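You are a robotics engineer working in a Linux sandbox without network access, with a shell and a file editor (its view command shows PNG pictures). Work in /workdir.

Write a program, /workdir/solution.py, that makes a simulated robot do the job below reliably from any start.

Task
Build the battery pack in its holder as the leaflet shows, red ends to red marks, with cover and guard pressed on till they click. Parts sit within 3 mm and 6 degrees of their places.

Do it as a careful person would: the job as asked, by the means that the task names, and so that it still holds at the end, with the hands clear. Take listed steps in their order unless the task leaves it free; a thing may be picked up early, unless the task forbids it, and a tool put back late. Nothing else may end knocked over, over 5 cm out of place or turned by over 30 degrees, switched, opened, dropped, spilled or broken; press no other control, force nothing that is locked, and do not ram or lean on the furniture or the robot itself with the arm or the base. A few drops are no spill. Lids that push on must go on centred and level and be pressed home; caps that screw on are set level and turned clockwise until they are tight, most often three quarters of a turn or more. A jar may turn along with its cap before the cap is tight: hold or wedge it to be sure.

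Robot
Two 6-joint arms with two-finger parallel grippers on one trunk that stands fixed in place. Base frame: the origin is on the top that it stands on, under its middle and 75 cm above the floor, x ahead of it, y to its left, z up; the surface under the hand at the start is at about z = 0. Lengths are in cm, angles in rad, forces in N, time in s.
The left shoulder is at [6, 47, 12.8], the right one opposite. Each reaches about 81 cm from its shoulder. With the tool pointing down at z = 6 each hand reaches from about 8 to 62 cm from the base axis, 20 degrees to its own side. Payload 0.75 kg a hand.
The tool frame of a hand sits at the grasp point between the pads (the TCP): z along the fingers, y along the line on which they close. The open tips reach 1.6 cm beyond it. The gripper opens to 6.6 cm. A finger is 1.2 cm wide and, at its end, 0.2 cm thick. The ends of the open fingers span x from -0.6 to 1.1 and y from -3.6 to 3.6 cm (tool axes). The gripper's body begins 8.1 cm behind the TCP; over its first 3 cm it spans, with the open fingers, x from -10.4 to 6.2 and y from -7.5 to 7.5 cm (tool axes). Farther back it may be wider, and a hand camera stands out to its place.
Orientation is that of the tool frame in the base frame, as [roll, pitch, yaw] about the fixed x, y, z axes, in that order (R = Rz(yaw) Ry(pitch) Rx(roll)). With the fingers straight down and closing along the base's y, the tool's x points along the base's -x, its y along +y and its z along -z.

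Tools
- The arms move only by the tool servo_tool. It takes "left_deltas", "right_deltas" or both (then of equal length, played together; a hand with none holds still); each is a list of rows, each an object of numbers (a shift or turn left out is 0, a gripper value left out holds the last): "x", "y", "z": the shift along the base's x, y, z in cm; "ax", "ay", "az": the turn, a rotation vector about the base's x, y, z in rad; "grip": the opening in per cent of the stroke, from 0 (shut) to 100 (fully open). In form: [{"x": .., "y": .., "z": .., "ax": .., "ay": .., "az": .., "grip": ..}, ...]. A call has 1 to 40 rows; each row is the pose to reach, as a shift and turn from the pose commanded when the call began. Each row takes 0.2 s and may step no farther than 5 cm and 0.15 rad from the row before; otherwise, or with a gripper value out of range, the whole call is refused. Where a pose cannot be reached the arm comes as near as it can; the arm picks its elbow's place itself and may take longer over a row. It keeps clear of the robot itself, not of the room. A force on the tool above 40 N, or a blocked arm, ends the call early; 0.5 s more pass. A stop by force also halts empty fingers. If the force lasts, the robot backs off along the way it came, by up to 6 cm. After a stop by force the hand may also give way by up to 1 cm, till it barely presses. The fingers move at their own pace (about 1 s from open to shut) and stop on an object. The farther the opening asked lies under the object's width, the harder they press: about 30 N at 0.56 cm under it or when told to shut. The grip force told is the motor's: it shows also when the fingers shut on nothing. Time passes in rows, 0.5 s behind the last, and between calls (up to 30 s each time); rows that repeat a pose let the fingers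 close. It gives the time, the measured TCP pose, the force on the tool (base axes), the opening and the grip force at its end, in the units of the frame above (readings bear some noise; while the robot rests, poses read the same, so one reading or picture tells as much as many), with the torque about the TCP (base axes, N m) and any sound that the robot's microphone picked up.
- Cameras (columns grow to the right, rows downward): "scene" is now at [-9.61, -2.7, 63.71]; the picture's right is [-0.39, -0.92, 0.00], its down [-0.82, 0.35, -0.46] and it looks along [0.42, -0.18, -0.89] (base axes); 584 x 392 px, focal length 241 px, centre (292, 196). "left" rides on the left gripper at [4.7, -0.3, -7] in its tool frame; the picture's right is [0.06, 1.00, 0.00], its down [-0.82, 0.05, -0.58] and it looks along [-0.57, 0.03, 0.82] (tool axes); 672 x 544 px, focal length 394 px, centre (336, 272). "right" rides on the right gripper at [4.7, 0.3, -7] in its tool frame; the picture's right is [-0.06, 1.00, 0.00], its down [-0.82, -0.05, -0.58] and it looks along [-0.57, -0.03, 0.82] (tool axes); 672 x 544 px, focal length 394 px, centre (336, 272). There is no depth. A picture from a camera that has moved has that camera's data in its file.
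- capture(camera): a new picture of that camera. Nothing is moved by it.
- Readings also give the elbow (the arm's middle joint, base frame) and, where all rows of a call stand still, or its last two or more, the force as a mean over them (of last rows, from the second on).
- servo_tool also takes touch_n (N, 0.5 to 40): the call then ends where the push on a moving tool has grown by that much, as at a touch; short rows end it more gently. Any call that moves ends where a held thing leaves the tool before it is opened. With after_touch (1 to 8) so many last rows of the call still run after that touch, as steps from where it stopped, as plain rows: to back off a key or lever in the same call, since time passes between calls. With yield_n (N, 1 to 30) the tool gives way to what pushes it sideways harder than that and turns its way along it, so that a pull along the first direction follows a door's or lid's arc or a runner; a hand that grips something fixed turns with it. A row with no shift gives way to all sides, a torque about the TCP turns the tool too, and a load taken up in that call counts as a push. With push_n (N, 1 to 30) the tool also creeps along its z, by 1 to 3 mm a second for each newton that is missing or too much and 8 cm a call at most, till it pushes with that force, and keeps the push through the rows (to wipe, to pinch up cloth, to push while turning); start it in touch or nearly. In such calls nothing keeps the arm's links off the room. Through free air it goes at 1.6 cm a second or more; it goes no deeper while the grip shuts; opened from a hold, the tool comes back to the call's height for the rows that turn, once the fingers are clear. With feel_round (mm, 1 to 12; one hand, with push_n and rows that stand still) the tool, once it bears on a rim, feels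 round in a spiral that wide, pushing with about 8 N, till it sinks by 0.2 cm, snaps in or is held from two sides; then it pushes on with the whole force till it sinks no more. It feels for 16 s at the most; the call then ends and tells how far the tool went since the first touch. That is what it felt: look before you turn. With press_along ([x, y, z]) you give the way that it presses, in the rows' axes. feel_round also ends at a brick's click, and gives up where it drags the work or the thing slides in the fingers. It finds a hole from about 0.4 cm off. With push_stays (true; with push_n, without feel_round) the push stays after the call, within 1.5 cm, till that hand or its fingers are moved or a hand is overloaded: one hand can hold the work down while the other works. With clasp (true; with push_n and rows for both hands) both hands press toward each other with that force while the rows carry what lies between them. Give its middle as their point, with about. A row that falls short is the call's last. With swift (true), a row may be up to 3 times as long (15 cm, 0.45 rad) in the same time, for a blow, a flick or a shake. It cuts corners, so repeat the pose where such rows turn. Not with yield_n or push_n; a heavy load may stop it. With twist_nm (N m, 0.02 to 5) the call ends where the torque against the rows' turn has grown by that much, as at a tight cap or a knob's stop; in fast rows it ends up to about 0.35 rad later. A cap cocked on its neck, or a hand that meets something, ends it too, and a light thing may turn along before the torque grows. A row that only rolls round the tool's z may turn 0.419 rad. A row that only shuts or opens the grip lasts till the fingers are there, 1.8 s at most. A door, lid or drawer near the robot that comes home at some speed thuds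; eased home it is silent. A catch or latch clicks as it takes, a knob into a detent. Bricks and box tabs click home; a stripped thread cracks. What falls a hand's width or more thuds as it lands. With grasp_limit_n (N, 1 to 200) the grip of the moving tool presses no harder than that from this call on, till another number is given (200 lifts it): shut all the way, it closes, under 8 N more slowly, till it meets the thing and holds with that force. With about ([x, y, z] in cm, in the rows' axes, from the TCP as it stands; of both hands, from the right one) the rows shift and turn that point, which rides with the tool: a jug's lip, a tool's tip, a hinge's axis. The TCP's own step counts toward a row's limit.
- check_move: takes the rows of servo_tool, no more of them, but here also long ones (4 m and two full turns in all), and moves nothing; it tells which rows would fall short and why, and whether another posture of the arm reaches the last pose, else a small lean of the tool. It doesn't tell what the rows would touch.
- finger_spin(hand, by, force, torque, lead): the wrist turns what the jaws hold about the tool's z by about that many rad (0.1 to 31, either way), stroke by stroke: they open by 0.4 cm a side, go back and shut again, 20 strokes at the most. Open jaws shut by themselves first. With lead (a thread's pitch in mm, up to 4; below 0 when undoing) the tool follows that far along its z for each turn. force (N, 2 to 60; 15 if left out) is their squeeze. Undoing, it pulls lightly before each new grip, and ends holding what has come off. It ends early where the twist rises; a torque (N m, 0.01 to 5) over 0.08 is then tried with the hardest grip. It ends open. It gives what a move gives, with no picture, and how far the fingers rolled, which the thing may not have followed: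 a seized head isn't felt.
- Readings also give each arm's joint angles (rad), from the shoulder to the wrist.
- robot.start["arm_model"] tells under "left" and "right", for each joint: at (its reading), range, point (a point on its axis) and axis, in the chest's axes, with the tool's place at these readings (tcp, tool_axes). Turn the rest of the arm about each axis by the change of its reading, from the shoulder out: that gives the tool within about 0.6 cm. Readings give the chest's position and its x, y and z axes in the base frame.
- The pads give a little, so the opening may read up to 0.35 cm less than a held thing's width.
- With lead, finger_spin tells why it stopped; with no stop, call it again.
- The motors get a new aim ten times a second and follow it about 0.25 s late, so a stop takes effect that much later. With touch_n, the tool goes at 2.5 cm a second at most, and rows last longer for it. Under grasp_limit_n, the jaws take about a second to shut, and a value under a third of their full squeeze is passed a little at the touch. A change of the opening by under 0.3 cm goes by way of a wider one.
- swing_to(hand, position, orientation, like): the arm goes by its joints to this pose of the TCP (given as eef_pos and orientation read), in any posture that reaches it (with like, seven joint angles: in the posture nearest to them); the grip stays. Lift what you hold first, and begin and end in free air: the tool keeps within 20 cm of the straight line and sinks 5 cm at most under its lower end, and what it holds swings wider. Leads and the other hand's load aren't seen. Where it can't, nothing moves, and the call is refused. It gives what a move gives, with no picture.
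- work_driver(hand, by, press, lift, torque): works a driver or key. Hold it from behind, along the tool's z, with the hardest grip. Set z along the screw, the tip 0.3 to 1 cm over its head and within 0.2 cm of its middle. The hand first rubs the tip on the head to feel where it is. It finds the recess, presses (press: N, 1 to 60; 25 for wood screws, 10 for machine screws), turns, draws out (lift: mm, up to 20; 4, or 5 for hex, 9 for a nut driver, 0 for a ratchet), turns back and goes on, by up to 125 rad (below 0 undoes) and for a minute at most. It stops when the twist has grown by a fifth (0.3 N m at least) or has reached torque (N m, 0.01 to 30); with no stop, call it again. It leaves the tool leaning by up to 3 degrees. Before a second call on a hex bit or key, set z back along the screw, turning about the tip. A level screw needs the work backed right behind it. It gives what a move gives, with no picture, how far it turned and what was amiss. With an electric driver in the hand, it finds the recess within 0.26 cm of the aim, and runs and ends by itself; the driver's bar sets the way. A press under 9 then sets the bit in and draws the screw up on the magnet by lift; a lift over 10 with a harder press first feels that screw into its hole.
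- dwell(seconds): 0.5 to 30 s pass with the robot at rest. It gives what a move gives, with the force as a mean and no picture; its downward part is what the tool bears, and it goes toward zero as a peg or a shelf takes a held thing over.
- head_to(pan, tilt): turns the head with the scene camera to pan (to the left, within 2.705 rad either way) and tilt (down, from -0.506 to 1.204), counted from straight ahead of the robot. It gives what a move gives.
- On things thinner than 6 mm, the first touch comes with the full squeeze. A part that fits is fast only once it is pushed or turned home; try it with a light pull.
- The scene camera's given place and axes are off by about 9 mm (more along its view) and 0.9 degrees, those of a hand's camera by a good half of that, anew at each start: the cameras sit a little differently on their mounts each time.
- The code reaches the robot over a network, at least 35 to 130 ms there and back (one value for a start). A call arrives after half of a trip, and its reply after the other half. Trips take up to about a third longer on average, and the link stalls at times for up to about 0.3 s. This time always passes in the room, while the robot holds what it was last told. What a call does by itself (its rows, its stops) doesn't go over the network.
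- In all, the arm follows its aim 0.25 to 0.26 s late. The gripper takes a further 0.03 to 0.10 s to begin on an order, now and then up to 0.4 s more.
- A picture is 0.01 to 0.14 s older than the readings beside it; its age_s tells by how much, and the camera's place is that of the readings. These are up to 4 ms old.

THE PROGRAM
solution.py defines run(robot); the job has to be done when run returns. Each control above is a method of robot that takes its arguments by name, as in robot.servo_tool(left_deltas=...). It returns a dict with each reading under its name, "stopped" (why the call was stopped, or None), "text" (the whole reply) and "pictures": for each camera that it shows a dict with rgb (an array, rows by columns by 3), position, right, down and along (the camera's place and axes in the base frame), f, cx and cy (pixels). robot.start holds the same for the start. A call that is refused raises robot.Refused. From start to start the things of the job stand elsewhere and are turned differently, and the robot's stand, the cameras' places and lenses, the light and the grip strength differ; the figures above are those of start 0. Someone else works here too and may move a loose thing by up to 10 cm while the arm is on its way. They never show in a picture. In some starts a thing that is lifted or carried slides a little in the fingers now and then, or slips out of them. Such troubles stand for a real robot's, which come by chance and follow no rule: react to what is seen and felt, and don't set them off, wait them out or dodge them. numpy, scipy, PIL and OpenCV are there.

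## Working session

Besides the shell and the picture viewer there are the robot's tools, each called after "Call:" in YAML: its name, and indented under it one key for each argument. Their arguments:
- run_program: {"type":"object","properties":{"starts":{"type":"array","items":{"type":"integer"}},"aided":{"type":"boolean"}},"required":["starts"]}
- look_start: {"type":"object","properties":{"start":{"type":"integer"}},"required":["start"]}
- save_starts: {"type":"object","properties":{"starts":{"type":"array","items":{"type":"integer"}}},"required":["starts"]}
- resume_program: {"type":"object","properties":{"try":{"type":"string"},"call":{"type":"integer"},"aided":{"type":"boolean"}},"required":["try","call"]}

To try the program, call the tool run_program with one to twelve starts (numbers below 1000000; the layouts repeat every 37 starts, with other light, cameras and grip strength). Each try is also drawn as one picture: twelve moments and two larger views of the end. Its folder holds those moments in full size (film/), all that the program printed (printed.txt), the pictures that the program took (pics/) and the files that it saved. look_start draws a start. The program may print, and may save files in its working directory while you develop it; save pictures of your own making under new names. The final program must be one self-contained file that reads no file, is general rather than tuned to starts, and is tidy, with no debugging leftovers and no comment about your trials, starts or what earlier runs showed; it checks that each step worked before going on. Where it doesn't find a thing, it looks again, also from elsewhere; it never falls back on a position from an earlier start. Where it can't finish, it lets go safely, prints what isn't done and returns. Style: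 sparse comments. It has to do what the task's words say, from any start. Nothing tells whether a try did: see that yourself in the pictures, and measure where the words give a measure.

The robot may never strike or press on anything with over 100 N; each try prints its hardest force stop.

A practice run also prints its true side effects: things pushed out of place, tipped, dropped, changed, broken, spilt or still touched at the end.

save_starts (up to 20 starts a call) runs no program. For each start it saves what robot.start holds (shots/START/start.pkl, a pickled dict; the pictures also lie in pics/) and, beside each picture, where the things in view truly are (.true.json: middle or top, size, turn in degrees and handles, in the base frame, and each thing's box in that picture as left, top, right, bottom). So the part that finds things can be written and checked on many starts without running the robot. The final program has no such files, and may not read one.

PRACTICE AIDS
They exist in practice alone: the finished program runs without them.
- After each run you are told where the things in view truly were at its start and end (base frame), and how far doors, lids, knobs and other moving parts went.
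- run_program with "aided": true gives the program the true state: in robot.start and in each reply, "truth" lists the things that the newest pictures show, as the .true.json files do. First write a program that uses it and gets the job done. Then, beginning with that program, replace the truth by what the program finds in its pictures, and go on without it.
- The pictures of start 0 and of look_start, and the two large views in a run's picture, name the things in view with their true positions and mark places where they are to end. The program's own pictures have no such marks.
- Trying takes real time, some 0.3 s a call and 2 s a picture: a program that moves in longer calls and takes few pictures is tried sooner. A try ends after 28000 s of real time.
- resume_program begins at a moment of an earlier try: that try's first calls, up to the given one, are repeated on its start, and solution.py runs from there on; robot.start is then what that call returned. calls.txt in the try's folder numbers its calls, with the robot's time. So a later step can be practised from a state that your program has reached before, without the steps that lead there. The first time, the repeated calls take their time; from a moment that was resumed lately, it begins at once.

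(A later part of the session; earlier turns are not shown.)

```bash
cd /workdir; d=$(ls -d runs/* | tail -1); sed "s/, \[\"right joints.*//" $d/printed.txt | cut -c1-900 | head -75
```

```text
right go [ 16.15 -20.9   14.  ] err [ 0.02 -0.1   0.37] [-0.3  1.3 -0.4] F [2.1, 5.2, 1.2] w 6.61 None []
12 0 xXXXXXxXXXxXx
12 0.25 xXxxxxxXxxxxx
12 0.5 .xxxxxxxxxxxx
14 0 xxxXXx.xxxxxx
14 0.25 .xxxxx.xxxxx.
14 0.5 ...xxx..xxx..
16 0 ..xxxx..xxxx.
16 0.25 .............
16 0.5 .............
18 0 .............
18 0.25 .............
18 0.5 .............
[12, -1, 2] ............X
[13, -7, 2] ............X
[10, -8, 2] ............X
[3, -21, 2] ............X
[6, -19, 2] ............X
[0, -12, 2] ......X....xX
["right hand would fall short: row 4 (row 4: the arm would meet the robot's body; short by 4.9 cm and 0.0 rad; no clear posture reaches the last pose from here; it does with the tool turned by [-0.436, -0.297, 0.0] rad about the base axes)", "right hand would fall short: row 3, 4 (row 3: the arm would meet the robot's body; short by 0.4 cm and 0.0 rad; no clear posture reaches the last pose from here)", "right hand would fall short: row 3, 4 (row 3: the arm would meet the robot's body; short by 1.3 cm and 0.0 rad; no clear posture reaches the last pose from here)"]
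right go [ 28. -20.   8.] err [-0.49 -0.43  0.41] [-0.1 -0.2  0.3] F [-3.8, -4.0, 0.6] w 1.94 None []
right go [ 28. -20.   5.] err [-0.12  0.02  0.9 ] [ 0.6 -0.7  0.2] F [0.3, 1.7, 2.9] w 1.94 None []
{'z': -6.0} {'touch_n': 3} -> 30.2 [27.9, -19.96, 1.73] [3.13, 0.016, -3.138] [-1.0, -1.4, 4.1] stopped in row 11 (right hand): the force on the tool changed by as much as was asked; the commanded pose now lies on the row's line, as far along as the tool got ["right joints allow a turn about the tool's z of", 'stopped in row 11 (right hand)']
time: 30.2
left_eef_pos: [29.76, 19.24, 28.58]
left_orientation: [3.133, -0.007, 3.14]
left_wrist_force: [-0.5, 0.4, -0.9]
left_ft_torque: [-0.02, -0.01, -0.03]
left_gripper_width: 6.61
left_grasp_force: 0.1
left_joint angles: [0.864, 0.047, 0.0, 1.319, 0.0, 1.785, 0.86]
left_elbow: [10.8, 41.41, 42
{'z': 0} {} -> 31.2 [27.9, -19.97, 1.73] [3.13, 0.016, -3.138] [-0.2, -1.5, 2.3] None ['left_mean force', 'right_mean force', "right joints allow a turn about the tool's z of"]
{'z': -0.3} {} -> 32.2 [27.9, -19.97, 1.73] [3.13, 0.016, -3.138] [-0.7, -0.9, 7.5] None ["right joints allow a turn about the tool's z of"]
{'z': -0.3} {} -> 33.2 [27.9, -19.94, 1.71] [3.128, 0.017, -3.138] [-3.1, -3.0, 16.4] None ["right joints allow a turn about the tool's z of"]
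{'z': -0.3} {} -> 34.2 [27.89, -19.91, 1.7] [3.126, 0.019, -3.136] [-5.5, -6.2, 21.8] None ["right joints allow a turn about the tool's z of"]
{'z': 4} {} -> 35.4 [27.75, -20.19, 3.92] [-3.135, 0.004, -3.136] [-0.2, -0.2, -4.2] None ["right joints allow a turn about the tool's z of"]
{'z': -2} {} -> 36.4 [28.09, -19.73, 3.31] [3.121, 0.024, -3.136] [0.7, 1.3, 2.8] None ["right joints allow a turn about the tool's z of"]
{'z': 2} {} -> 37.3 [27.74, -20.17, 3.87] [-3.134, 0.003, -3.136] [0.4, -0.5, -4.6] None ["right joints allow a turn about the tool's z of"]
{'z': 0} {} -> 38.1 [27.75, -20.15, 3.91] [-3.136, 0.003, -3.137] [-0.3, -0.6, -3.6] None ['left_mean force', 'right_mean force', "right joints allow a turn about the tool's z of"]
right go [ 28. -20.   5.] err [-0.02  0.1  -0.02] [-0.4 -0.2  0.3] F [-0.7, 0.1, -3.6] w 1.94 None []
{'z': -6.0} {'touch_n': 8} -> 42.1 [28.31, -19.57, 1.72] [3.119, 0.024, -3.137] [0.0, 0.4, 2.1] stopped in row 12 (right hand): the force on the tool changed by as much as was asked; the commanded pose now lies on the row's line, as far along as the tool got ["right joints allow a turn about the tool's z of", 'stopped in row 12 (right hand)']
time: 42.1
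left_eef_pos: [29.75, 19.23, 28.58]
left_orientation: [3.133, -0.007, 3.14]
left_wrist_force: [-0.8, -0.6, 0.6]
left_ft_torque: [0.02, 0.02, 0.02]
left_gripper_width: 6.61
left_grasp_force: 0.0
left_joint angles: [0.864, 0.047, 0.0, 1.319, 0.0, 1.785, 0.86]
left_elbow: [10.8, 41.41, 42.48
{'z': 0} {} -> 43.1 [28.13, -19.82, 1.74] [3.129, 0.016, -3.136] [-1.9, -1.2, -0.2] None ['left_mean force', 'right_mean force', "right joints allow a turn about the tool's z of"]
{'z': -0.3} {} -> 44.1 [28.18, -19.73, 1.73] [3.128, 0.017, -3.137] [-0.4, 0.0, 2.8] None ["right joints allow a turn about the tool's z of"]
{'z': -0.3} {} -> 45.0 [28.18, -19.71, 1.71] [3.126, 0.017, -3.135] [-3.0, -1.8, 12.8] None ["right joints allow a turn about the tool's z of"]
{'z': -0.3} {} -> 46.0 [28.18, -19.69, 1.7] [3.124, 0.017, -3.135] [-4.8, -3.7, 20.9] None ["right joints allow a turn about the tool's z of"]
{'z': 4} {} -> 47.2 [27.96, -20.04, 3.92] [-3.133, -0.002, -3.135] [-0.8, 0.1, -4.5] None ["right joints allow a turn about the tool's z of"]
{'z': -2} {} -> 48.2 [28.36, -19.54, 3.33] [3.121, 0.021, -3.134] [0.5, 2.0, 3.3] None ["right joints allow a turn about the tool's z of"]
{'z': 2} {} -> 49.2 [27.94, -20.08, 3.92] [-3.134, -0.002, -3.135] [-1.6, -1.2, -4.6] None ["right joints allow a turn about the tool's z of"]
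{'z': 0} {} -> 50.0 [27.98, -20.04, 3.97] [-3.134, -0.002, -3.135] [-1.0, -0.2, -3.2] None ['left_mean force', 'right_mean force', "right joints allow a turn about the tool's z of"]
{'z': -5.75} {'touch_n': 3} -> 51.7 [28.26, -19.72, 3.91] [3.129, 0.014, -3.135] [-0.1, -0.2, -1.4] stopped in row 6 (right hand): the force on the tool changed by as much as was asked; the commanded pose now lies on the row's line, as far along as the tool got ["right joints allow a turn about the tool's z of", 'stopped in row 6 (right hand)']
{'z': 0} {'push_n': 10} -> 54.3 [28.36, -19.52, 1.71] [3.119, 0.023, -3.135] [-3.5, -3.9, 22.0] None ['left_mean force', 'right_mean force', "right joints allow a turn about the tool's z of"]
{'z': 0} {'push_n': 25} -> 56.9 [28.35, -19.53, 1.7] [3.116, 0.024, -3.134] [-3.6, -5.2, 27.1] None ['left_mean force', 'right_mean force', "right joints allow a turn about the tool's z of"]
{'z': 0} {} -> 57.9 [28.35, -19.53, 1.7] [3.116, 0.024, -3.134] [-4.7, -5.3, 25.8] None ['left_mean force', 'right_mean force', "right joints allow a turn about the tool's z of"]
{'z': 4} {} -> 59.1 [27.93, -20.11, 3.59] [-3.135, -0.002, -3.134] [-0.3, -0.9, -4.5] None ["right joints allow a turn about the tool's z of"]
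```

```bash
cd /workdir; ls -la . src dev runs | head -100; cat src/a_geom.py
```

```text
.:
total 44
drwxr-xr-x  9 agent agent 4096 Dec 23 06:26 .
drwxr-xr-x 22 root  root  4096 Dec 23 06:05 ..
drwxr-xr-x  2 agent agent 4096 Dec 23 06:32 dev
drwxr-xr-x  2 agent agent 4096 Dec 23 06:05 pics
drwxr-xr-x  8 agent agent 4096 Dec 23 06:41 runs
drwxr-xr-x 39 agent agent 4096 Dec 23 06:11 shots
-rw-r--r--  1 agent agent 5311 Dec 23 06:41 solution.py
drwxr-xr-x  2 agent agent 4096 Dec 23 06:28 src
drwxr-xr-x  3 agent agent 4096 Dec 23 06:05 start0
drwxr-xr-x  2 agent agent 4096 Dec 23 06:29 tmp

dev:
total 56
drwxr-xr-x 2 agent agent 4096 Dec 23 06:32 .
drwxr-xr-x 9 agent agent 4096 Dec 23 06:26 ..
-rw-r--r-- 1 agent agent 1234 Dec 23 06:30 armfit.py
-rw-r--r-- 1 agent agent 1922 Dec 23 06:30 armfit2.py
-rw-r--r-- 1 agent agent 1658 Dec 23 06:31 armfit3.py
-rw-r--r-- 1 agent agent 5880 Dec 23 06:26 ba.py
-rw-r--r-- 1 agent agent 1572 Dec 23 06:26 ba_case.py
-rw-r--r-- 1 agent agent  865 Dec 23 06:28 ba_case2.py
-rw-r--r-- 1 agent agent 3253 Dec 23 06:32 ba_parts.py
-rw-r--r-- 1 agent agent 3204 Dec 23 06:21 base0.py
-rw-r--r-- 1 agent agent 1319 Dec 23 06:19 kin0.py
-rw-r--r-- 1 agent agent  592 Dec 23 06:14 mont.py
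-rw-r--r-- 1 agent agent 1247 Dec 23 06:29 t1.py

runs:
total 32
drwxr-xr-x 8 agent agent 4096 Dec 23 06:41 .
drwxr-xr-x 9 agent agent 4096 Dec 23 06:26 ..
drwxr-xr-x 3 agent agent 4096 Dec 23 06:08 002_start1
drwxr-xr-x 4 agent agent 4096 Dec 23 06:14 004_start0
drwxr-xr-x 4 agent agent 4096 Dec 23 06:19 005_start1
drwxr-xr-x 4 agent agent 4096 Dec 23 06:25 006_start1
drwxr-xr-x 4 agent agent 4096 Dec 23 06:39 007_start2
drwxr-xr-x 4 agent agent 4096 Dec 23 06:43 008_start0

src:
total 24
drwxr-xr-x 2 agent agent  4096 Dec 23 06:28 .
drwxr-xr-x 9 agent agent  4096 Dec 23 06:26 ..
-rw-r--r-- 1 agent agent  1546 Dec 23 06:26 a_geom.py
-rw-r--r-- 1 agent agent 10739 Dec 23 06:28 b_vision.py
"""Builds the battery pack: five cells, clamp, circuit board, cover and terminal guard.

Lengths are in cm. Poses are 4 x 4 matrices. Parts are found by colour and then measured by fitting
solid models to the edges in the hand cameras' pictures.
"""
import cv2
import numpy as np
from scipy import ndimage
from scipy.spatial.transform import Rotation

PI = np.pi


def turn(x=0.0, y=0.0, z=0.0):
    T = np.eye(4)
    T[:3, :3] = cv2.Rodrigues(np.array([x, y, z], float))[0]
    return T


def shift(x=0.0, y=0.0, z=0.0):
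    T = np.eye(4)
    T[:3, 3] = x, y, z
    return T


def inv(T):
    U = np.eye(4)
    U[:3, :3] = T[:3, :3].T
    U[:3, 3] = -T[:3, :3].T @ T[:3, 3]
    return U


def to_pose(v):
    return shift(*v[:3]) @ turn(*v[3:])


def to_vector(T):
    return np.r_[T[:3, 3], Rotation.from_matrix(T[:3, :3]).as_rotvec()]


def gap(A, B):
    """Shift and rotation vector, in base axes, that lead from pose A to pose B."""
    return np.r_[B[:3, 3] - A[:3, 3], Rotation.from_matrix(B[:3, :3] @ A[:3, :3].T).as_rotvec()]


def moved(T, v):
    U = turn(*v[3:]) @ T
    U[:3, 3] = T[:3, 3] + v[:3]
    return U


def apply(T, points):
    return np.asarray(points, float) @ T[:3, :3].T + T[:3, 3]


def flat(x, y, yaw, z=0.0):
    return shift(x, y, z) @ turn(z=yaw)


def yaw_of(T):
    return np.arctan2(T[1, 0], T[0, 0])


def wrap(angle, period=2 * PI):
    return (angle + period / 2) % period - period / 2


def norm(v):
    return np.linalg.norm(v, axis=-1)


def unit(v):
    return v / np.maximum(norm(v), 1e-9)[..., None]
```

```bash
cd /workdir; cat src/b_vision.py
```

```text
# ---------------------------------------------------------------- solid models

TABLE, BLACK, WHITE, WOOD, RED, TEAL, GREEN, GREY, YELLOW, STEEL, HOLE = range(11)
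PAINT = np.array([(225, 188, 125), (42, 36, 30), (228, 208, 168), (215, 168, 100), (200, 55, 40), (60, 140, 115),
                  (45, 105, 55), (175, 155, 115), (235, 175, 25), (170, 155, 130), (70, 58, 40)], float)


def box(x, y, z, paint, bevel=0.0, axis=-1, edges=True):
    """A box, or with an axis the cylinder inside it. Each span is (low, high) or a half width."""
    spans = np.array([s if np.ndim(s) else (-s, s) for s in (x, y, z)], float)
    return spans[:, 0], spans[:, 1], paint, bevel, axis, edges


def disc(x, y, radius, z, paint, **more):
    return box((x - radius, x + radius), (y - radius, y + radius), z, paint, axis=2, **more)


class Model:
    def __init__(self, solids, spacing=0.197):
        self.solids = solids
        self.low, self.high, self.paint, _, self.axis, _ = (np.array(c) for c in zip(*solids))
        rows = [r for s in solids if s[5] for r in self.edge_rows(s, spacing)]
        self.point, self.tangent, self.side_a, self.side_b, self.bevel, self.radius = (
            np.concatenate([np.broadcast_to(r[k], r[0].shape if k < 4 else len(r[0])) for r in rows]) for k in range(6))

    @staticmethod
    def edge_rows(solid, spacing):
        low, high, _, bevel, axis, _ = solid
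        mid, half, e = (low + high) / 2, (high - low) / 2, np.eye(3)
        for i in range(3) if axis < 0 else [axis]:
            j, k = (i + 1) % 3, (i + 2) % 3
            count = int(2 * half[i] / spacing)
            line = mid + np.outer((np.arange(count) + 0.5) / max(count, 1) * 2 - 1, e[i] * (half[i] - bevel))
            for s in (-1, 1):
                if axis < 0:
                    for t in (-1, 1):
                        yield line + s * half[j] * e[j] + t * half[k] * e[k], e[i], s * e[j], t * e[k], bevel, 0.0
                    continue
                yield line, e[i], s * e[j], s * e[j], 0.0, s * half[j]
                if s > 0 or half[i] > 0.1:
                    a = np.linspace(0, 2 * PI, max(16, int(2 * PI * half[j] / spacing)), endpoint=False)
                    out = np.outer(np.cos(a), e[j]) + np.outer(np.sin(a), e[k])
                    yield mid + s * half[i] * e[i] + half[j] * out, np.cross(e[i], out), out, s * e[i], bevel, 0.0

    def outline(self, eye):
        """The edge points as seen from eye: for sharp solids, and with their bevels."""
        ray = eye - self.point
        across = unit(np.cross(self.tangent, ray))
        sharp = self.point + across * self.radius[:, None]
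        out = self.side_a + self.side_b
        crease = ((ray * self.side_a).sum(1) > 0) & ((ray * self.side_b).sum(1) > 0)
        bulge = np.where(crease[:, None], unit(out), across * np.sign((across * out).sum(1))[:, None])
        return sharp, sharp + (bulge - out) * self.bevel[:, None]

    def cast(self, eye, rays):
        """Depth, paint and face normal of the first hit of each ray."""
        rays = np.where(np.abs(rays) < 1e-9, 1e-9, rays)
        depth, paint, normal = np.full(len(rays), np.inf), np.zeros(len(rays), int), np.zeros((len(rays), 3))
        for low, high, colour, axis in zip(self.low, self.high, self.paint, self.axis):
            t0, t1 = (low - eye) / rays, (high - eye) / rays
            enter, leave = np.minimum(t0, t1), np.maximum(t0, t1)
            hit = np.flatnonzero((enter.max(1) < leave.min(1)) & (leave.min(1) > 0) & (enter.max(1) < depth))
            if not len(hit):
                continue
            enter, leave, d = enter[hit], leave[hit], rays[hit]
            face = np.eye(3)[enter.argmax(1)] * -np.sign(d)
            t, good = enter.max(1), np.ones(len(hit), bool)
            if axis >= 0:
                keep = np.arange(3) != axis
                o, r = (eye - (low + high) / 2) * keep, (high - low)[(axis + 1) % 3] / 2
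                a, b = ((d * keep) ** 2).sum(1), d @ o
                root = b * b - a * (o @ o - r * r)
                near, far = (-b - np.sqrt(np.abs(root))) / a, (-b + np.sqrt(np.abs(root))) / a
                t = np.maximum(near, enter[:, axis])
                good = (root > 0) & (t < np.minimum(far, leave[:, axis])) & (t < depth[hit])
                face = np.where((near > enter[:, axis])[:, None], (o + d * keep * t[:, None]) / r, face)
            hit = hit[good]
            depth[hit], paint[hit], normal[hit] = t[good], colour, face[good]
        return depth, paint, normal


# ---------------------------------------------------------------- pictures

class View:
    """A picture with its camera pose; blind marks the pixels that show the hand's own fingers."""

    def __init__(self, picture, pose=None):
        self.rgb = np.asarray(picture['rgb'], np.float32)
        self.smooth = cv2.GaussianBlur(self.rgb, (0, 0), 0.7)
        self.f, self.centre = picture['f'], np.array([picture['cx'], picture['cy']]) - 0.5
        self.pose = pose
        if pose is None:
            self.pose = shift(*picture['position'])
            axes = np.column_stack([picture[k] for k in ('right', 'down', 'along')])
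            self.pose[:3, :3] = Rotation.from_matrix(axes).as_matrix()
        self.blind = np.zeros(self.rgb.shape[:2], np.uint8)
        r, g, b = self.rgb[::4, ::4].reshape(-1, 3).T
        like_table = (r > 70) & (g > 0.7 * r) & (g < 1.02 * r) & (b > 0.4 * r) & (b < 0.88 * r)
        self.table = PAINT[TABLE]
        if like_table.sum() > 300:
            bright = like_table & (r >= np.percentile(r[like_table], 40))
            self.table = np.array([np.median(c[bright]) for c in (r, g, b)])

    def pixels(self, in_camera):
        return in_camera[..., :2] / np.maximum(in_camera[..., 2:], 1e-3) * self.f + self.centre

    def project(self, points):
        return self.pixels(apply(inv(self.pose), points))

    def rays(self, uv):
        return np.concatenate([(uv - self.centre) / self.f, np.ones(uv.shape[:-1] + (1,))], -1)

    def sees(self, uv, margin=2):
        h, w = self.blind.shape
        u, v = np.round(np.clip(uv, -1, 9999)).astype(int).T
        inside = (u >= margin) & (u < w - margin) & (v >= margin) & (v < h - margin)
        return inside & (self.blind[np.clip(v, 0, h - 1), np.clip(u, 0, w - 1)] == 0)

    def colours(self, uv):
        uv = uv.astype(np.float32)
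        return cv2.remap(self.smooth, uv[..., 0], uv[..., 1], cv2.INTER_LINEAR, borderMode=cv2.BORDER_REPLICATE)

    def expect(self, scene, uv):
        """Depth, paint and shaded colour that the scene, a list of (model, base pose), gives at these pixels."""
        rays = self.rays(uv)
        depth, paint, up = np.full(len(uv), np.inf), np.zeros(len(uv), int), np.ones(len(uv))
        for model, pose in scene:
            T = inv(pose) @ self.pose
            d, p, n = model.cast(T[:3, 3], rays @ T[:3, :3].T)
            nearer = d < depth
            depth[nearer], paint[nearer], up[nearer] = d[nearer], p[nearer], n[nearer] @ pose[2, :3]
        shade = 0.62 + 0.38 * np.clip(up, 0, 1)
        return depth, paint, PAINT[paint] * shade[:, None] * self.table / PAINT[TABLE]


class Edges:
    """The edges of one model that should show in one view, with the colour step across each."""

    def __init__(self, view, model, pose, others=()):
        self.view = view
        T = inv(view.pose) @ pose
        sharp, exact = model.outline(inv(T)[:3, 3])
        p = apply(T, sharp)
        uv = view.pixels(p)
        along = view.pixels(p + 0.01 * model.tangent @ T[:3, :3].T) - uv
        normal = unit(along)[:, ::-1] * [1, -1]
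        index = np.flatnonzero((p[:, 2] > 1) & (norm(along) * p[:, 2] > 0.002 * view.f)
                               & view.sees(uv + 3 * normal) & view.sees(uv - 3 * normal))
        scene = [(model, pose), *others]
        steps = np.array([-2.5, -0.4, 0.4, 2.5])
        probes = uv[index, None] + steps[:, None] * normal[index, None]
        depth, paint, colour = view.expect(scene, probes.reshape(-1, 2))
        depth, paint, colour = depth.reshape(-1, 4), paint.reshape(-1, 4), colour.reshape(-1, 4, 3)
        step = colour[:, 2] - colour[:, 1]
        shown = np.abs(depth[:, 1:3].min(1) - p[index, 2]) < 0.12 + 0.5 * np.abs(model.radius[index])
        clean = (paint[:, 0] == paint[:, 1]) & (paint[:, 2] == paint[:, 3])
        keep = shown & clean & (norm(step) > 0.09 * norm(view.table))
        self.index = index[keep]
        self.points, self.normal, self.step = exact[self.index], normal[self.index], step[keep]
        self.sides, self.paints = colour[keep][:, 1:3], paint[keep][:, 1:3]
        self.target, self.weight = np.zeros(len(self.index)), np.zeros(len(self.index))

    def search(self, T, reach):
        """Looks along each edge's normal for the expected step; T is the model's pose in the camera."""
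        if not len(self.points):
            return
        uv = self.view.pixels(apply(T, self.points))
        s = np.arange(-reach - 3, reach + 3.1, 0.5)
        line = uv[:, None] + s[:, None] * self.normal[:, None]
        side = self.normal[:, None, ::-1] * [1, -1]
        rgb = sum(self.view.colours(line + k * side) for k in (-1.2, 0, 1.2)) / 3
        slope = rgb[:, 7:-5] - rgb[:, 5:-7]
        rise = (slope * unit(self.step)[:, None]).sum(2)
        wide = rgb[:, 10:-2] - rgb[:, 2:-10]
        fits = (unit(wide) * unit(self.step)[:, None]).sum(2)
        wrong = (norm(rgb[:, 1:-11] - self.sides[:, :1]) + norm(rgb[:, 11:-1] - self.sides[:, 1:])) / norm(self.view.table)
        s = s[6:-6]
        score = np.sqrt(np.maximum(rise, 0)) * np.exp(-wrong ** 2 / 0.5 - (s / reach) ** 2 * 0.7) * (fits > 0.35)
        score[:, 1:-1] *= (rise[:, 1:-1] >= rise[:, 2:]) & (rise[:, 1:-1] >= rise[:, :-2])
        score *= self.view.sees(line[:, 6:-6].reshape(-1, 2)).reshape(score.shape)
        best, rows = score[:, 1:-1].argmax(1) + 1, np.arange(len(uv))
        a, b, c = rise[rows, best - 1], rise[rows, best], rise[rows, best + 1]
        offset = s[best] + 0.25 * np.clip((c - a) / np.maximum(2 * b - a - c, 1e-6), -1, 1)
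        self.target = (uv * self.normal).sum(1) + offset
        strong = b / norm(self.view.table)
        self.weight = (score[rows, best] > 0) * (b > 0.05 * norm(self.step)) * np.clip(strong / 0.06, 0, 1) ** 2

    def misses(self, T):
        return (self.view.pixels(apply(T, self.points)) * self.normal).sum(1) - self.target

    def slopes(self, T):
        """Derivative of the misses by a small motion of the model in its own frame."""
        p = apply(T, self.points)
        g = np.column_stack([self.normal, -(self.normal * p[:, :2]).sum(1) / p[:, 2]]) * self.view.f / p[:, 2:]
        g = g @ T[:3, :3]
        return np.column_stack([g, np.cross(self.points, g)])
```

```bash
cd /workdir; cat dev/ba.py; cat dev/base0.py
```

```text
import sys,glob,pickle,json
exec(open('/workdir/src/a_geom.py').read()); exec(open('/workdir/src/b_vision.py').read())
from PIL import Image
np.set_printoptions(linewidth=200,suppress=True,precision=3)
def load(f):
    d=pickle.load(open(f,'rb')); h=list(d['pictures'])[0]
    v=View(d['pictures'][h]); v.d=d; v.h=h; v.name=f; v.pose0=v.pose.copy()
    return v
def static_mask(vs):
    for h in('left','right'):
        w=[v for v in vs if v.h==h]
        if not w: continue
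        m=(np.percentile([v.rgb[...,0] for v in w],80,axis=0)<85).astype(np.uint8)
        m=cv2.morphologyEx(m,cv2.MORPH_OPEN,np.ones((5,5)))
        o=np.zeros_like(m)
        for c in cv2.findContours(m,cv2.RETR_EXTERNAL,cv2.CHAIN_APPROX_SIMPLE)[0]:
            if cv2.contourArea(c)>5000:
                o=cv2.fillConvexPoly(o,cv2.convexHull(c),1)
        o=cv2.dilate(o,np.ones((7,7)))
        for v in w: v.blind=o
def fit1(v,model,pose,reaches=(12,8,5,3,2),sig=(1.5,0.08),others=()):
    """refine camera pose"""
    for r in reaches:
        E=Edges(v,model,pose,others); T=inv(v.pose)@pose
        E.search(T,r)
        for it in range(4):
            m=E.misses(T);J=E.slopes(T);w=E.weight/(1+(m/(0.25*r))**2)**2
            H=(J.T*w)@J+np.diag([1/sig[0]**2]*3+[1/sig[1]**2]*3)*2
            T=T@to_pose(-np.linalg.solve(H,(J.T*w)@m))
        v.pose=pose@inv(T)
    m=E.misses(T)
    return np.mean((np.abs(m)<1)&(E.weight>0)) if len(m) else 0,len(m)
def coarse(v,model,pose,R=50):
    # image-plane shift/rotation by colour match
    h,w=v.blind.shape
    uv=np.stack(np.meshgrid(np.arange(0,w,3.),np.arange(0,h,3.)),-1)
    d,p,c=v.expect([(model,pose)],uv.reshape(-1,2))
    c=c.reshape(*uv.shape[:2],3).astype('f4'); on=np.isfinite(d).reshape(uv.shape[:2]).astype('u1')
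    on=cv2.dilate(on,np.ones((7,7)))
    img=v.smooth[::3,::3]; ok=(v.blind[::3,::3]==0)
    f=lambda a:np.dstack([a.mean(2)*0.6,(a[...,0]-a[...,1])/(a.mean(2)+30)*250,(a[...,1]-a[...,2])/(a.mean(2)+30)*250])
    img=f(img);c=f(c)
    ys,xs=np.nonzero(on); best=(1e9,)
    if len(ys)>2500: k=np.random.default_rng(0).choice(len(ys),2500,replace=False); ys,xs=ys[k],xs[k]
    cx,cy=xs.mean(),ys.mean()
    for a in np.radians([-6,-3,0,3,6]):
      X=cx+(xs-cx)*np.cos(a)-(ys-cy)*np.sin(a);Y=cy+(xs-cx)*np.sin(a)+(ys-cy)*np.cos(a)
      for dy in range(-R//3,R//3+1,2):
        for dx in range(-R//3,R//3+1,2):
            x=np.round(X+dx).astype(int);y=np.round(Y+dy).astype(int)
            i=(x>=0)&(y>=0)&(x<img.shape[1])&(y<img.shape[0]); i[i]=ok[y[i],x[i]]
            if i.sum()<50: continue
            e=np.minimum(norm(img[y[i],x[i]]-c[ys[i],xs[i]]),70).mean()
            if e<best[0]: best=(e,a,dx,dy)
    _,a,dx,dy=best
    r0=unit(v.rays(np.array([cx,cy])*3)); r1=unit(v.rays(np.array([cx+dx,cy+dy])*3))
    v.pose=v.pose@inv(turn(*np.cross(r0,r1))@turn(*(r0*a)))
def draw(v,scene,s=2,allp=False,crop=True,g=0.6):
    im=(255*(np.clip(v.rgb,0,255)/255)**g).astype('u1'); im=cv2.resize(im,None,fx=s,fy=s,interpolation=cv2.INTER_CUBIC)
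    P=[]
    for k,(model,pose) in enumerate(scene):
        E=Edges(v,model,pose,scene[:k]+scene[k+1:]);T=inv(v.pose)@pose;E.search(T,2)
        if not len(E.points): continue
        uv=v.pixels(apply(T,E.points)); m=E.misses(T)
        if allp:
            sh,ex=model.outline(inv(T)[:3,3]); p=apply(T,sh);u=v.pixels(p);d=v.expect(scene,u)[0]
            for q in v.pixels(apply(T,ex))[(d>p[:,2]-0.1)&v.sees(u)]: cv2.circle(im,tuple(np.round((q+.5)*s-.5).astype(int)),0,(255,255,0),-1)
        for q,e,w in zip(uv,m,E.weight):
            cv2.circle(im,tuple(np.round((q+.5)*s-.5).astype(int)),1,(0,255,0) if w>0 and abs(e)<1 else (0,80,255),-1)
        P.append(uv)
    if crop and P:
        P=np.vstack(P)*s; lo=np.maximum(P.min(0)-20,0).astype(int);hi=(P.max(0)+20).astype(int)
        im=im[lo[1]:hi[1],lo[0]:hi[0]]
    return im[::-1,::-1]
def sheet(ims,out,cols=3,maxw=1900):
    w=max(i.shape[1] for i in ims);h=max(i.shape[0] for i in ims)
    W=np.zeros((h*((len(ims)+cols-1)//cols),w*cols,3),'u1')
    for k,i in enumerate(ims): W[(k//cols)*h:(k//cols)*h+i.shape[0],(k%cols)*w:(k%cols)*w+i.shape[1]]=i
    if W.shape[1]>maxw: W=cv2.resize(W,None,fx=maxw/W.shape[1],fy=maxw/W.shape[1],interpolation=cv2.INTER_AREA)
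    Image.fromarray(W).save(out)
def bundle(vs,build,P,free,pose,reaches=(6,4,3,2,2),prior=0.3,show=True):
    P=dict(P)
    for r in reaches:
        M=build(P); Ms=[]
        for k in free:
            for eps in(1e-5,-1e-5):
                m=build({**P,k:P[k]+eps})
                if len(m.point)==len(M.point): break
            Ms.append((m,eps))
        Es=[];
        for v in vs:
            E=Edges(v,M,pose);T=inv(v.pose)@pose;E.search(T,r)
            if len(E.points)<20: continue
            eye=inv(T)[:3,3]; u0=(v.pixels(apply(T,E.points))*E.normal).sum(1)
            K=np.column_stack([((v.pixels(apply(T,m.outline(eye)[1][E.index]))*E.normal).sum(1)-u0)/eps for m,eps in Ms])
            Es.append([v,E,T,K])
        dp=np.zeros(len(free))
        for it in range(6):
            S=np.eye(len(free))/prior**2; g=S@dp; back=[]
            for v,E,T,K in Es:
                m=E.misses(T)+K@dp;J=E.slopes(T);w=E.weight/(1+(m/(0.35*r))**2)**2
                Hi=np.linalg.inv((J.T*w)@J+np.eye(6)*0.1);B=(J.T*w)@K;a=(J.T*w)@m
                S+=(K.T*w)@K-B.T@Hi@B; g+=(K.T*w)@m-B.T@Hi@a; back.append((Hi,B,a))
            d=-np.linalg.solve(S,g); dp+=d
            for e,(Hi,B,a) in zip(Es,back): e[2]=e[2]@to_pose(-Hi@(a+B@d))
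        ms=np.concatenate([np.abs(E.misses(T)+K@dp)[E.weight>0] for v,E,T,K in Es])
        for v,E,T,K in Es: v.pose=pose@inv(T)
        for k,x in zip(free,dp): P[k]+=x
        if show: print('reach',r,'median',np.median(ms).round(3),'inl',np.mean(ms<1).round(3),len(ms))
    sd=np.sqrt(np.diag(np.linalg.inv(S)))
    print(' '.join(f'{k}={P[k]:.3f}({s:.3f})' for k,s in zip(free,sd)))
    return P
import numpy as np, pickle, json, os
from scipy.spatial.transform import Rotation as Rot
from PIL import Image

def rpy(o): return Rot.from_euler('xyz', o).as_matrix()
def Rz(a): return Rot.from_rotvec([0,0,a]).as_matrix()
def Ry(a): return Rot.from_rotvec([0,a,0]).as_matrix()
def Rx(a): return Rot.from_rotvec([a,0,0]).as_matrix()
DOWN=np.diag([-1.,1,-1])
class Arm:
    def __init__(s,robot,h):
        s.r=robot; s.h=h; s.last=robot.start
        s.p=np.array(robot.start[h+'_eef_pos'],float); s.R=rpy(robot.start[h+'_orientation'])
    def pos(s): return np.array(s.last[s.h+'_eef_pos'])
    def rot(s): return rpy(s.last[s.h+'_orientation'])
    def go(s,p=None,R=None,grip=None,step=3.,hold=1,**kw):
        p=s.p if p is None else np.array(p,float); R=s.R if R is None else R
        d=p-s.p; w=Rot.from_matrix(R@s.R.T).as_rotvec()
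        n=max(1,int(np.ceil(np.linalg.norm(d)/step)),int(np.ceil(np.linalg.norm(w)/0.14)))
        rows=[]
        for i in list(range(1,n+1))+[n]*hold:
            t=i/n
            r=dict(zip(('x','y','z','ax','ay','az'),map(float,np.r_[d*t,w*t])))
            if grip is not None: r['grip']=grip
            rows.append(r)
        s.last=s.r.servo_tool(**{s.h+'_deltas':rows},**kw)
        s.p=p; s.R=R
        e=Rot.from_matrix(s.rot()@R.T).as_rotvec()
        print(s.h,'go',p.round(2),'err',(s.pos()-p).round(2),np.degrees(e).round(1),'F',s.last[s.h+'_wrist_force'],'w',s.last[s.h+'_gripper_width'],s.last['stopped'],list(s.last.get('pictures',{})))
        return s.last
def snap(robot,cam,name):
    r=robot.capture(camera=cam)
    pickle.dump(dict(r),open(name+'.pkl','wb'))
    Image.fromarray(r['pictures'][cam]['rgb']).save(name+'.png')
    return r
def snap2(robot,arm,name,cam=None):
    cam=cam or arm.h
    r=robot.capture(camera=cam)
    d=dict(arm.last); d['pictures']=r['pictures']; d['cmd']=(arm.p,arm.R)
    pickle.dump(d,open(name+'.pkl','wb'))
    return r
def view_pose(target,dist,yaw,pitch,roll=0):
    R=Rz(yaw)@Rx(roll)@Ry(pitch)@DOWN
    c=np.array(target)-R@np.array([-0.57,0,0.82])*dist
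    return c-R@np.array([4.7,0,-7]),R
def rows_to(a,p,R):
    d=p-a.p; w=Rot.from_matrix(R@a.R.T).as_rotvec()
    return [dict(zip(('x','y','z','ax','ay','az'),map(float,np.r_[d,w])))]
LO=np.array([-3.054,-1.815,0.035,-3.054,-1.832,-3.054]);HI=np.array([3.054,1.221,3.106,3.054,2.199,3.054])
def fk(h,q):
    s=1 if h=='right' else -1
    A=Rz(s*q[0]); p=np.array([6,-47*s,12.8])+A@Ry(q[1])@[6,0,30]
    B=A@Ry(q[1]+q[2]); p=p+B@[0,0,30]
    R=B@Rz(s*q[3])@Ry(q[4])@Rz(s*q[5])
    return p+R@[0,0,19.97],R
def ik(h,p,R):
    s=1 if h=='right' else -1
    w=p-R[:,2]*19.97-[6,-47*s,12.8]
    a=np.arctan2(w[1],w[0]); d=np.linalg.norm(w); l1=np.hypot(6,30)
    if d>l1+29.9: return None
    e=np.arctan2(np.hypot(w[0],w[1]),w[2])
    up=e-np.arccos((l1*l1+d*d-900)/(2*l1*d)); fo=e+np.arccos((900+d*d-l1*l1)/(60*d))
    M=(Rz(a)@Ry(fo)).T@R
    q=np.array([s*a,up-np.arctan2(6,30),fo-up+np.arctan2(6,30),s*np.arctan2(M[1,2],M[0,2]),np.arccos(M[2,2]),s*np.arctan2(M[2,1],-M[2,0])])
    return q
def ok(h,p,R,m=0.05):
    q=ik(h,p,R)
    return q is not None and (q>LO+m).all() and (q<HI-m).all()
def q6(r,h): return np.delete(r[h+'_joint angles'],2)
```

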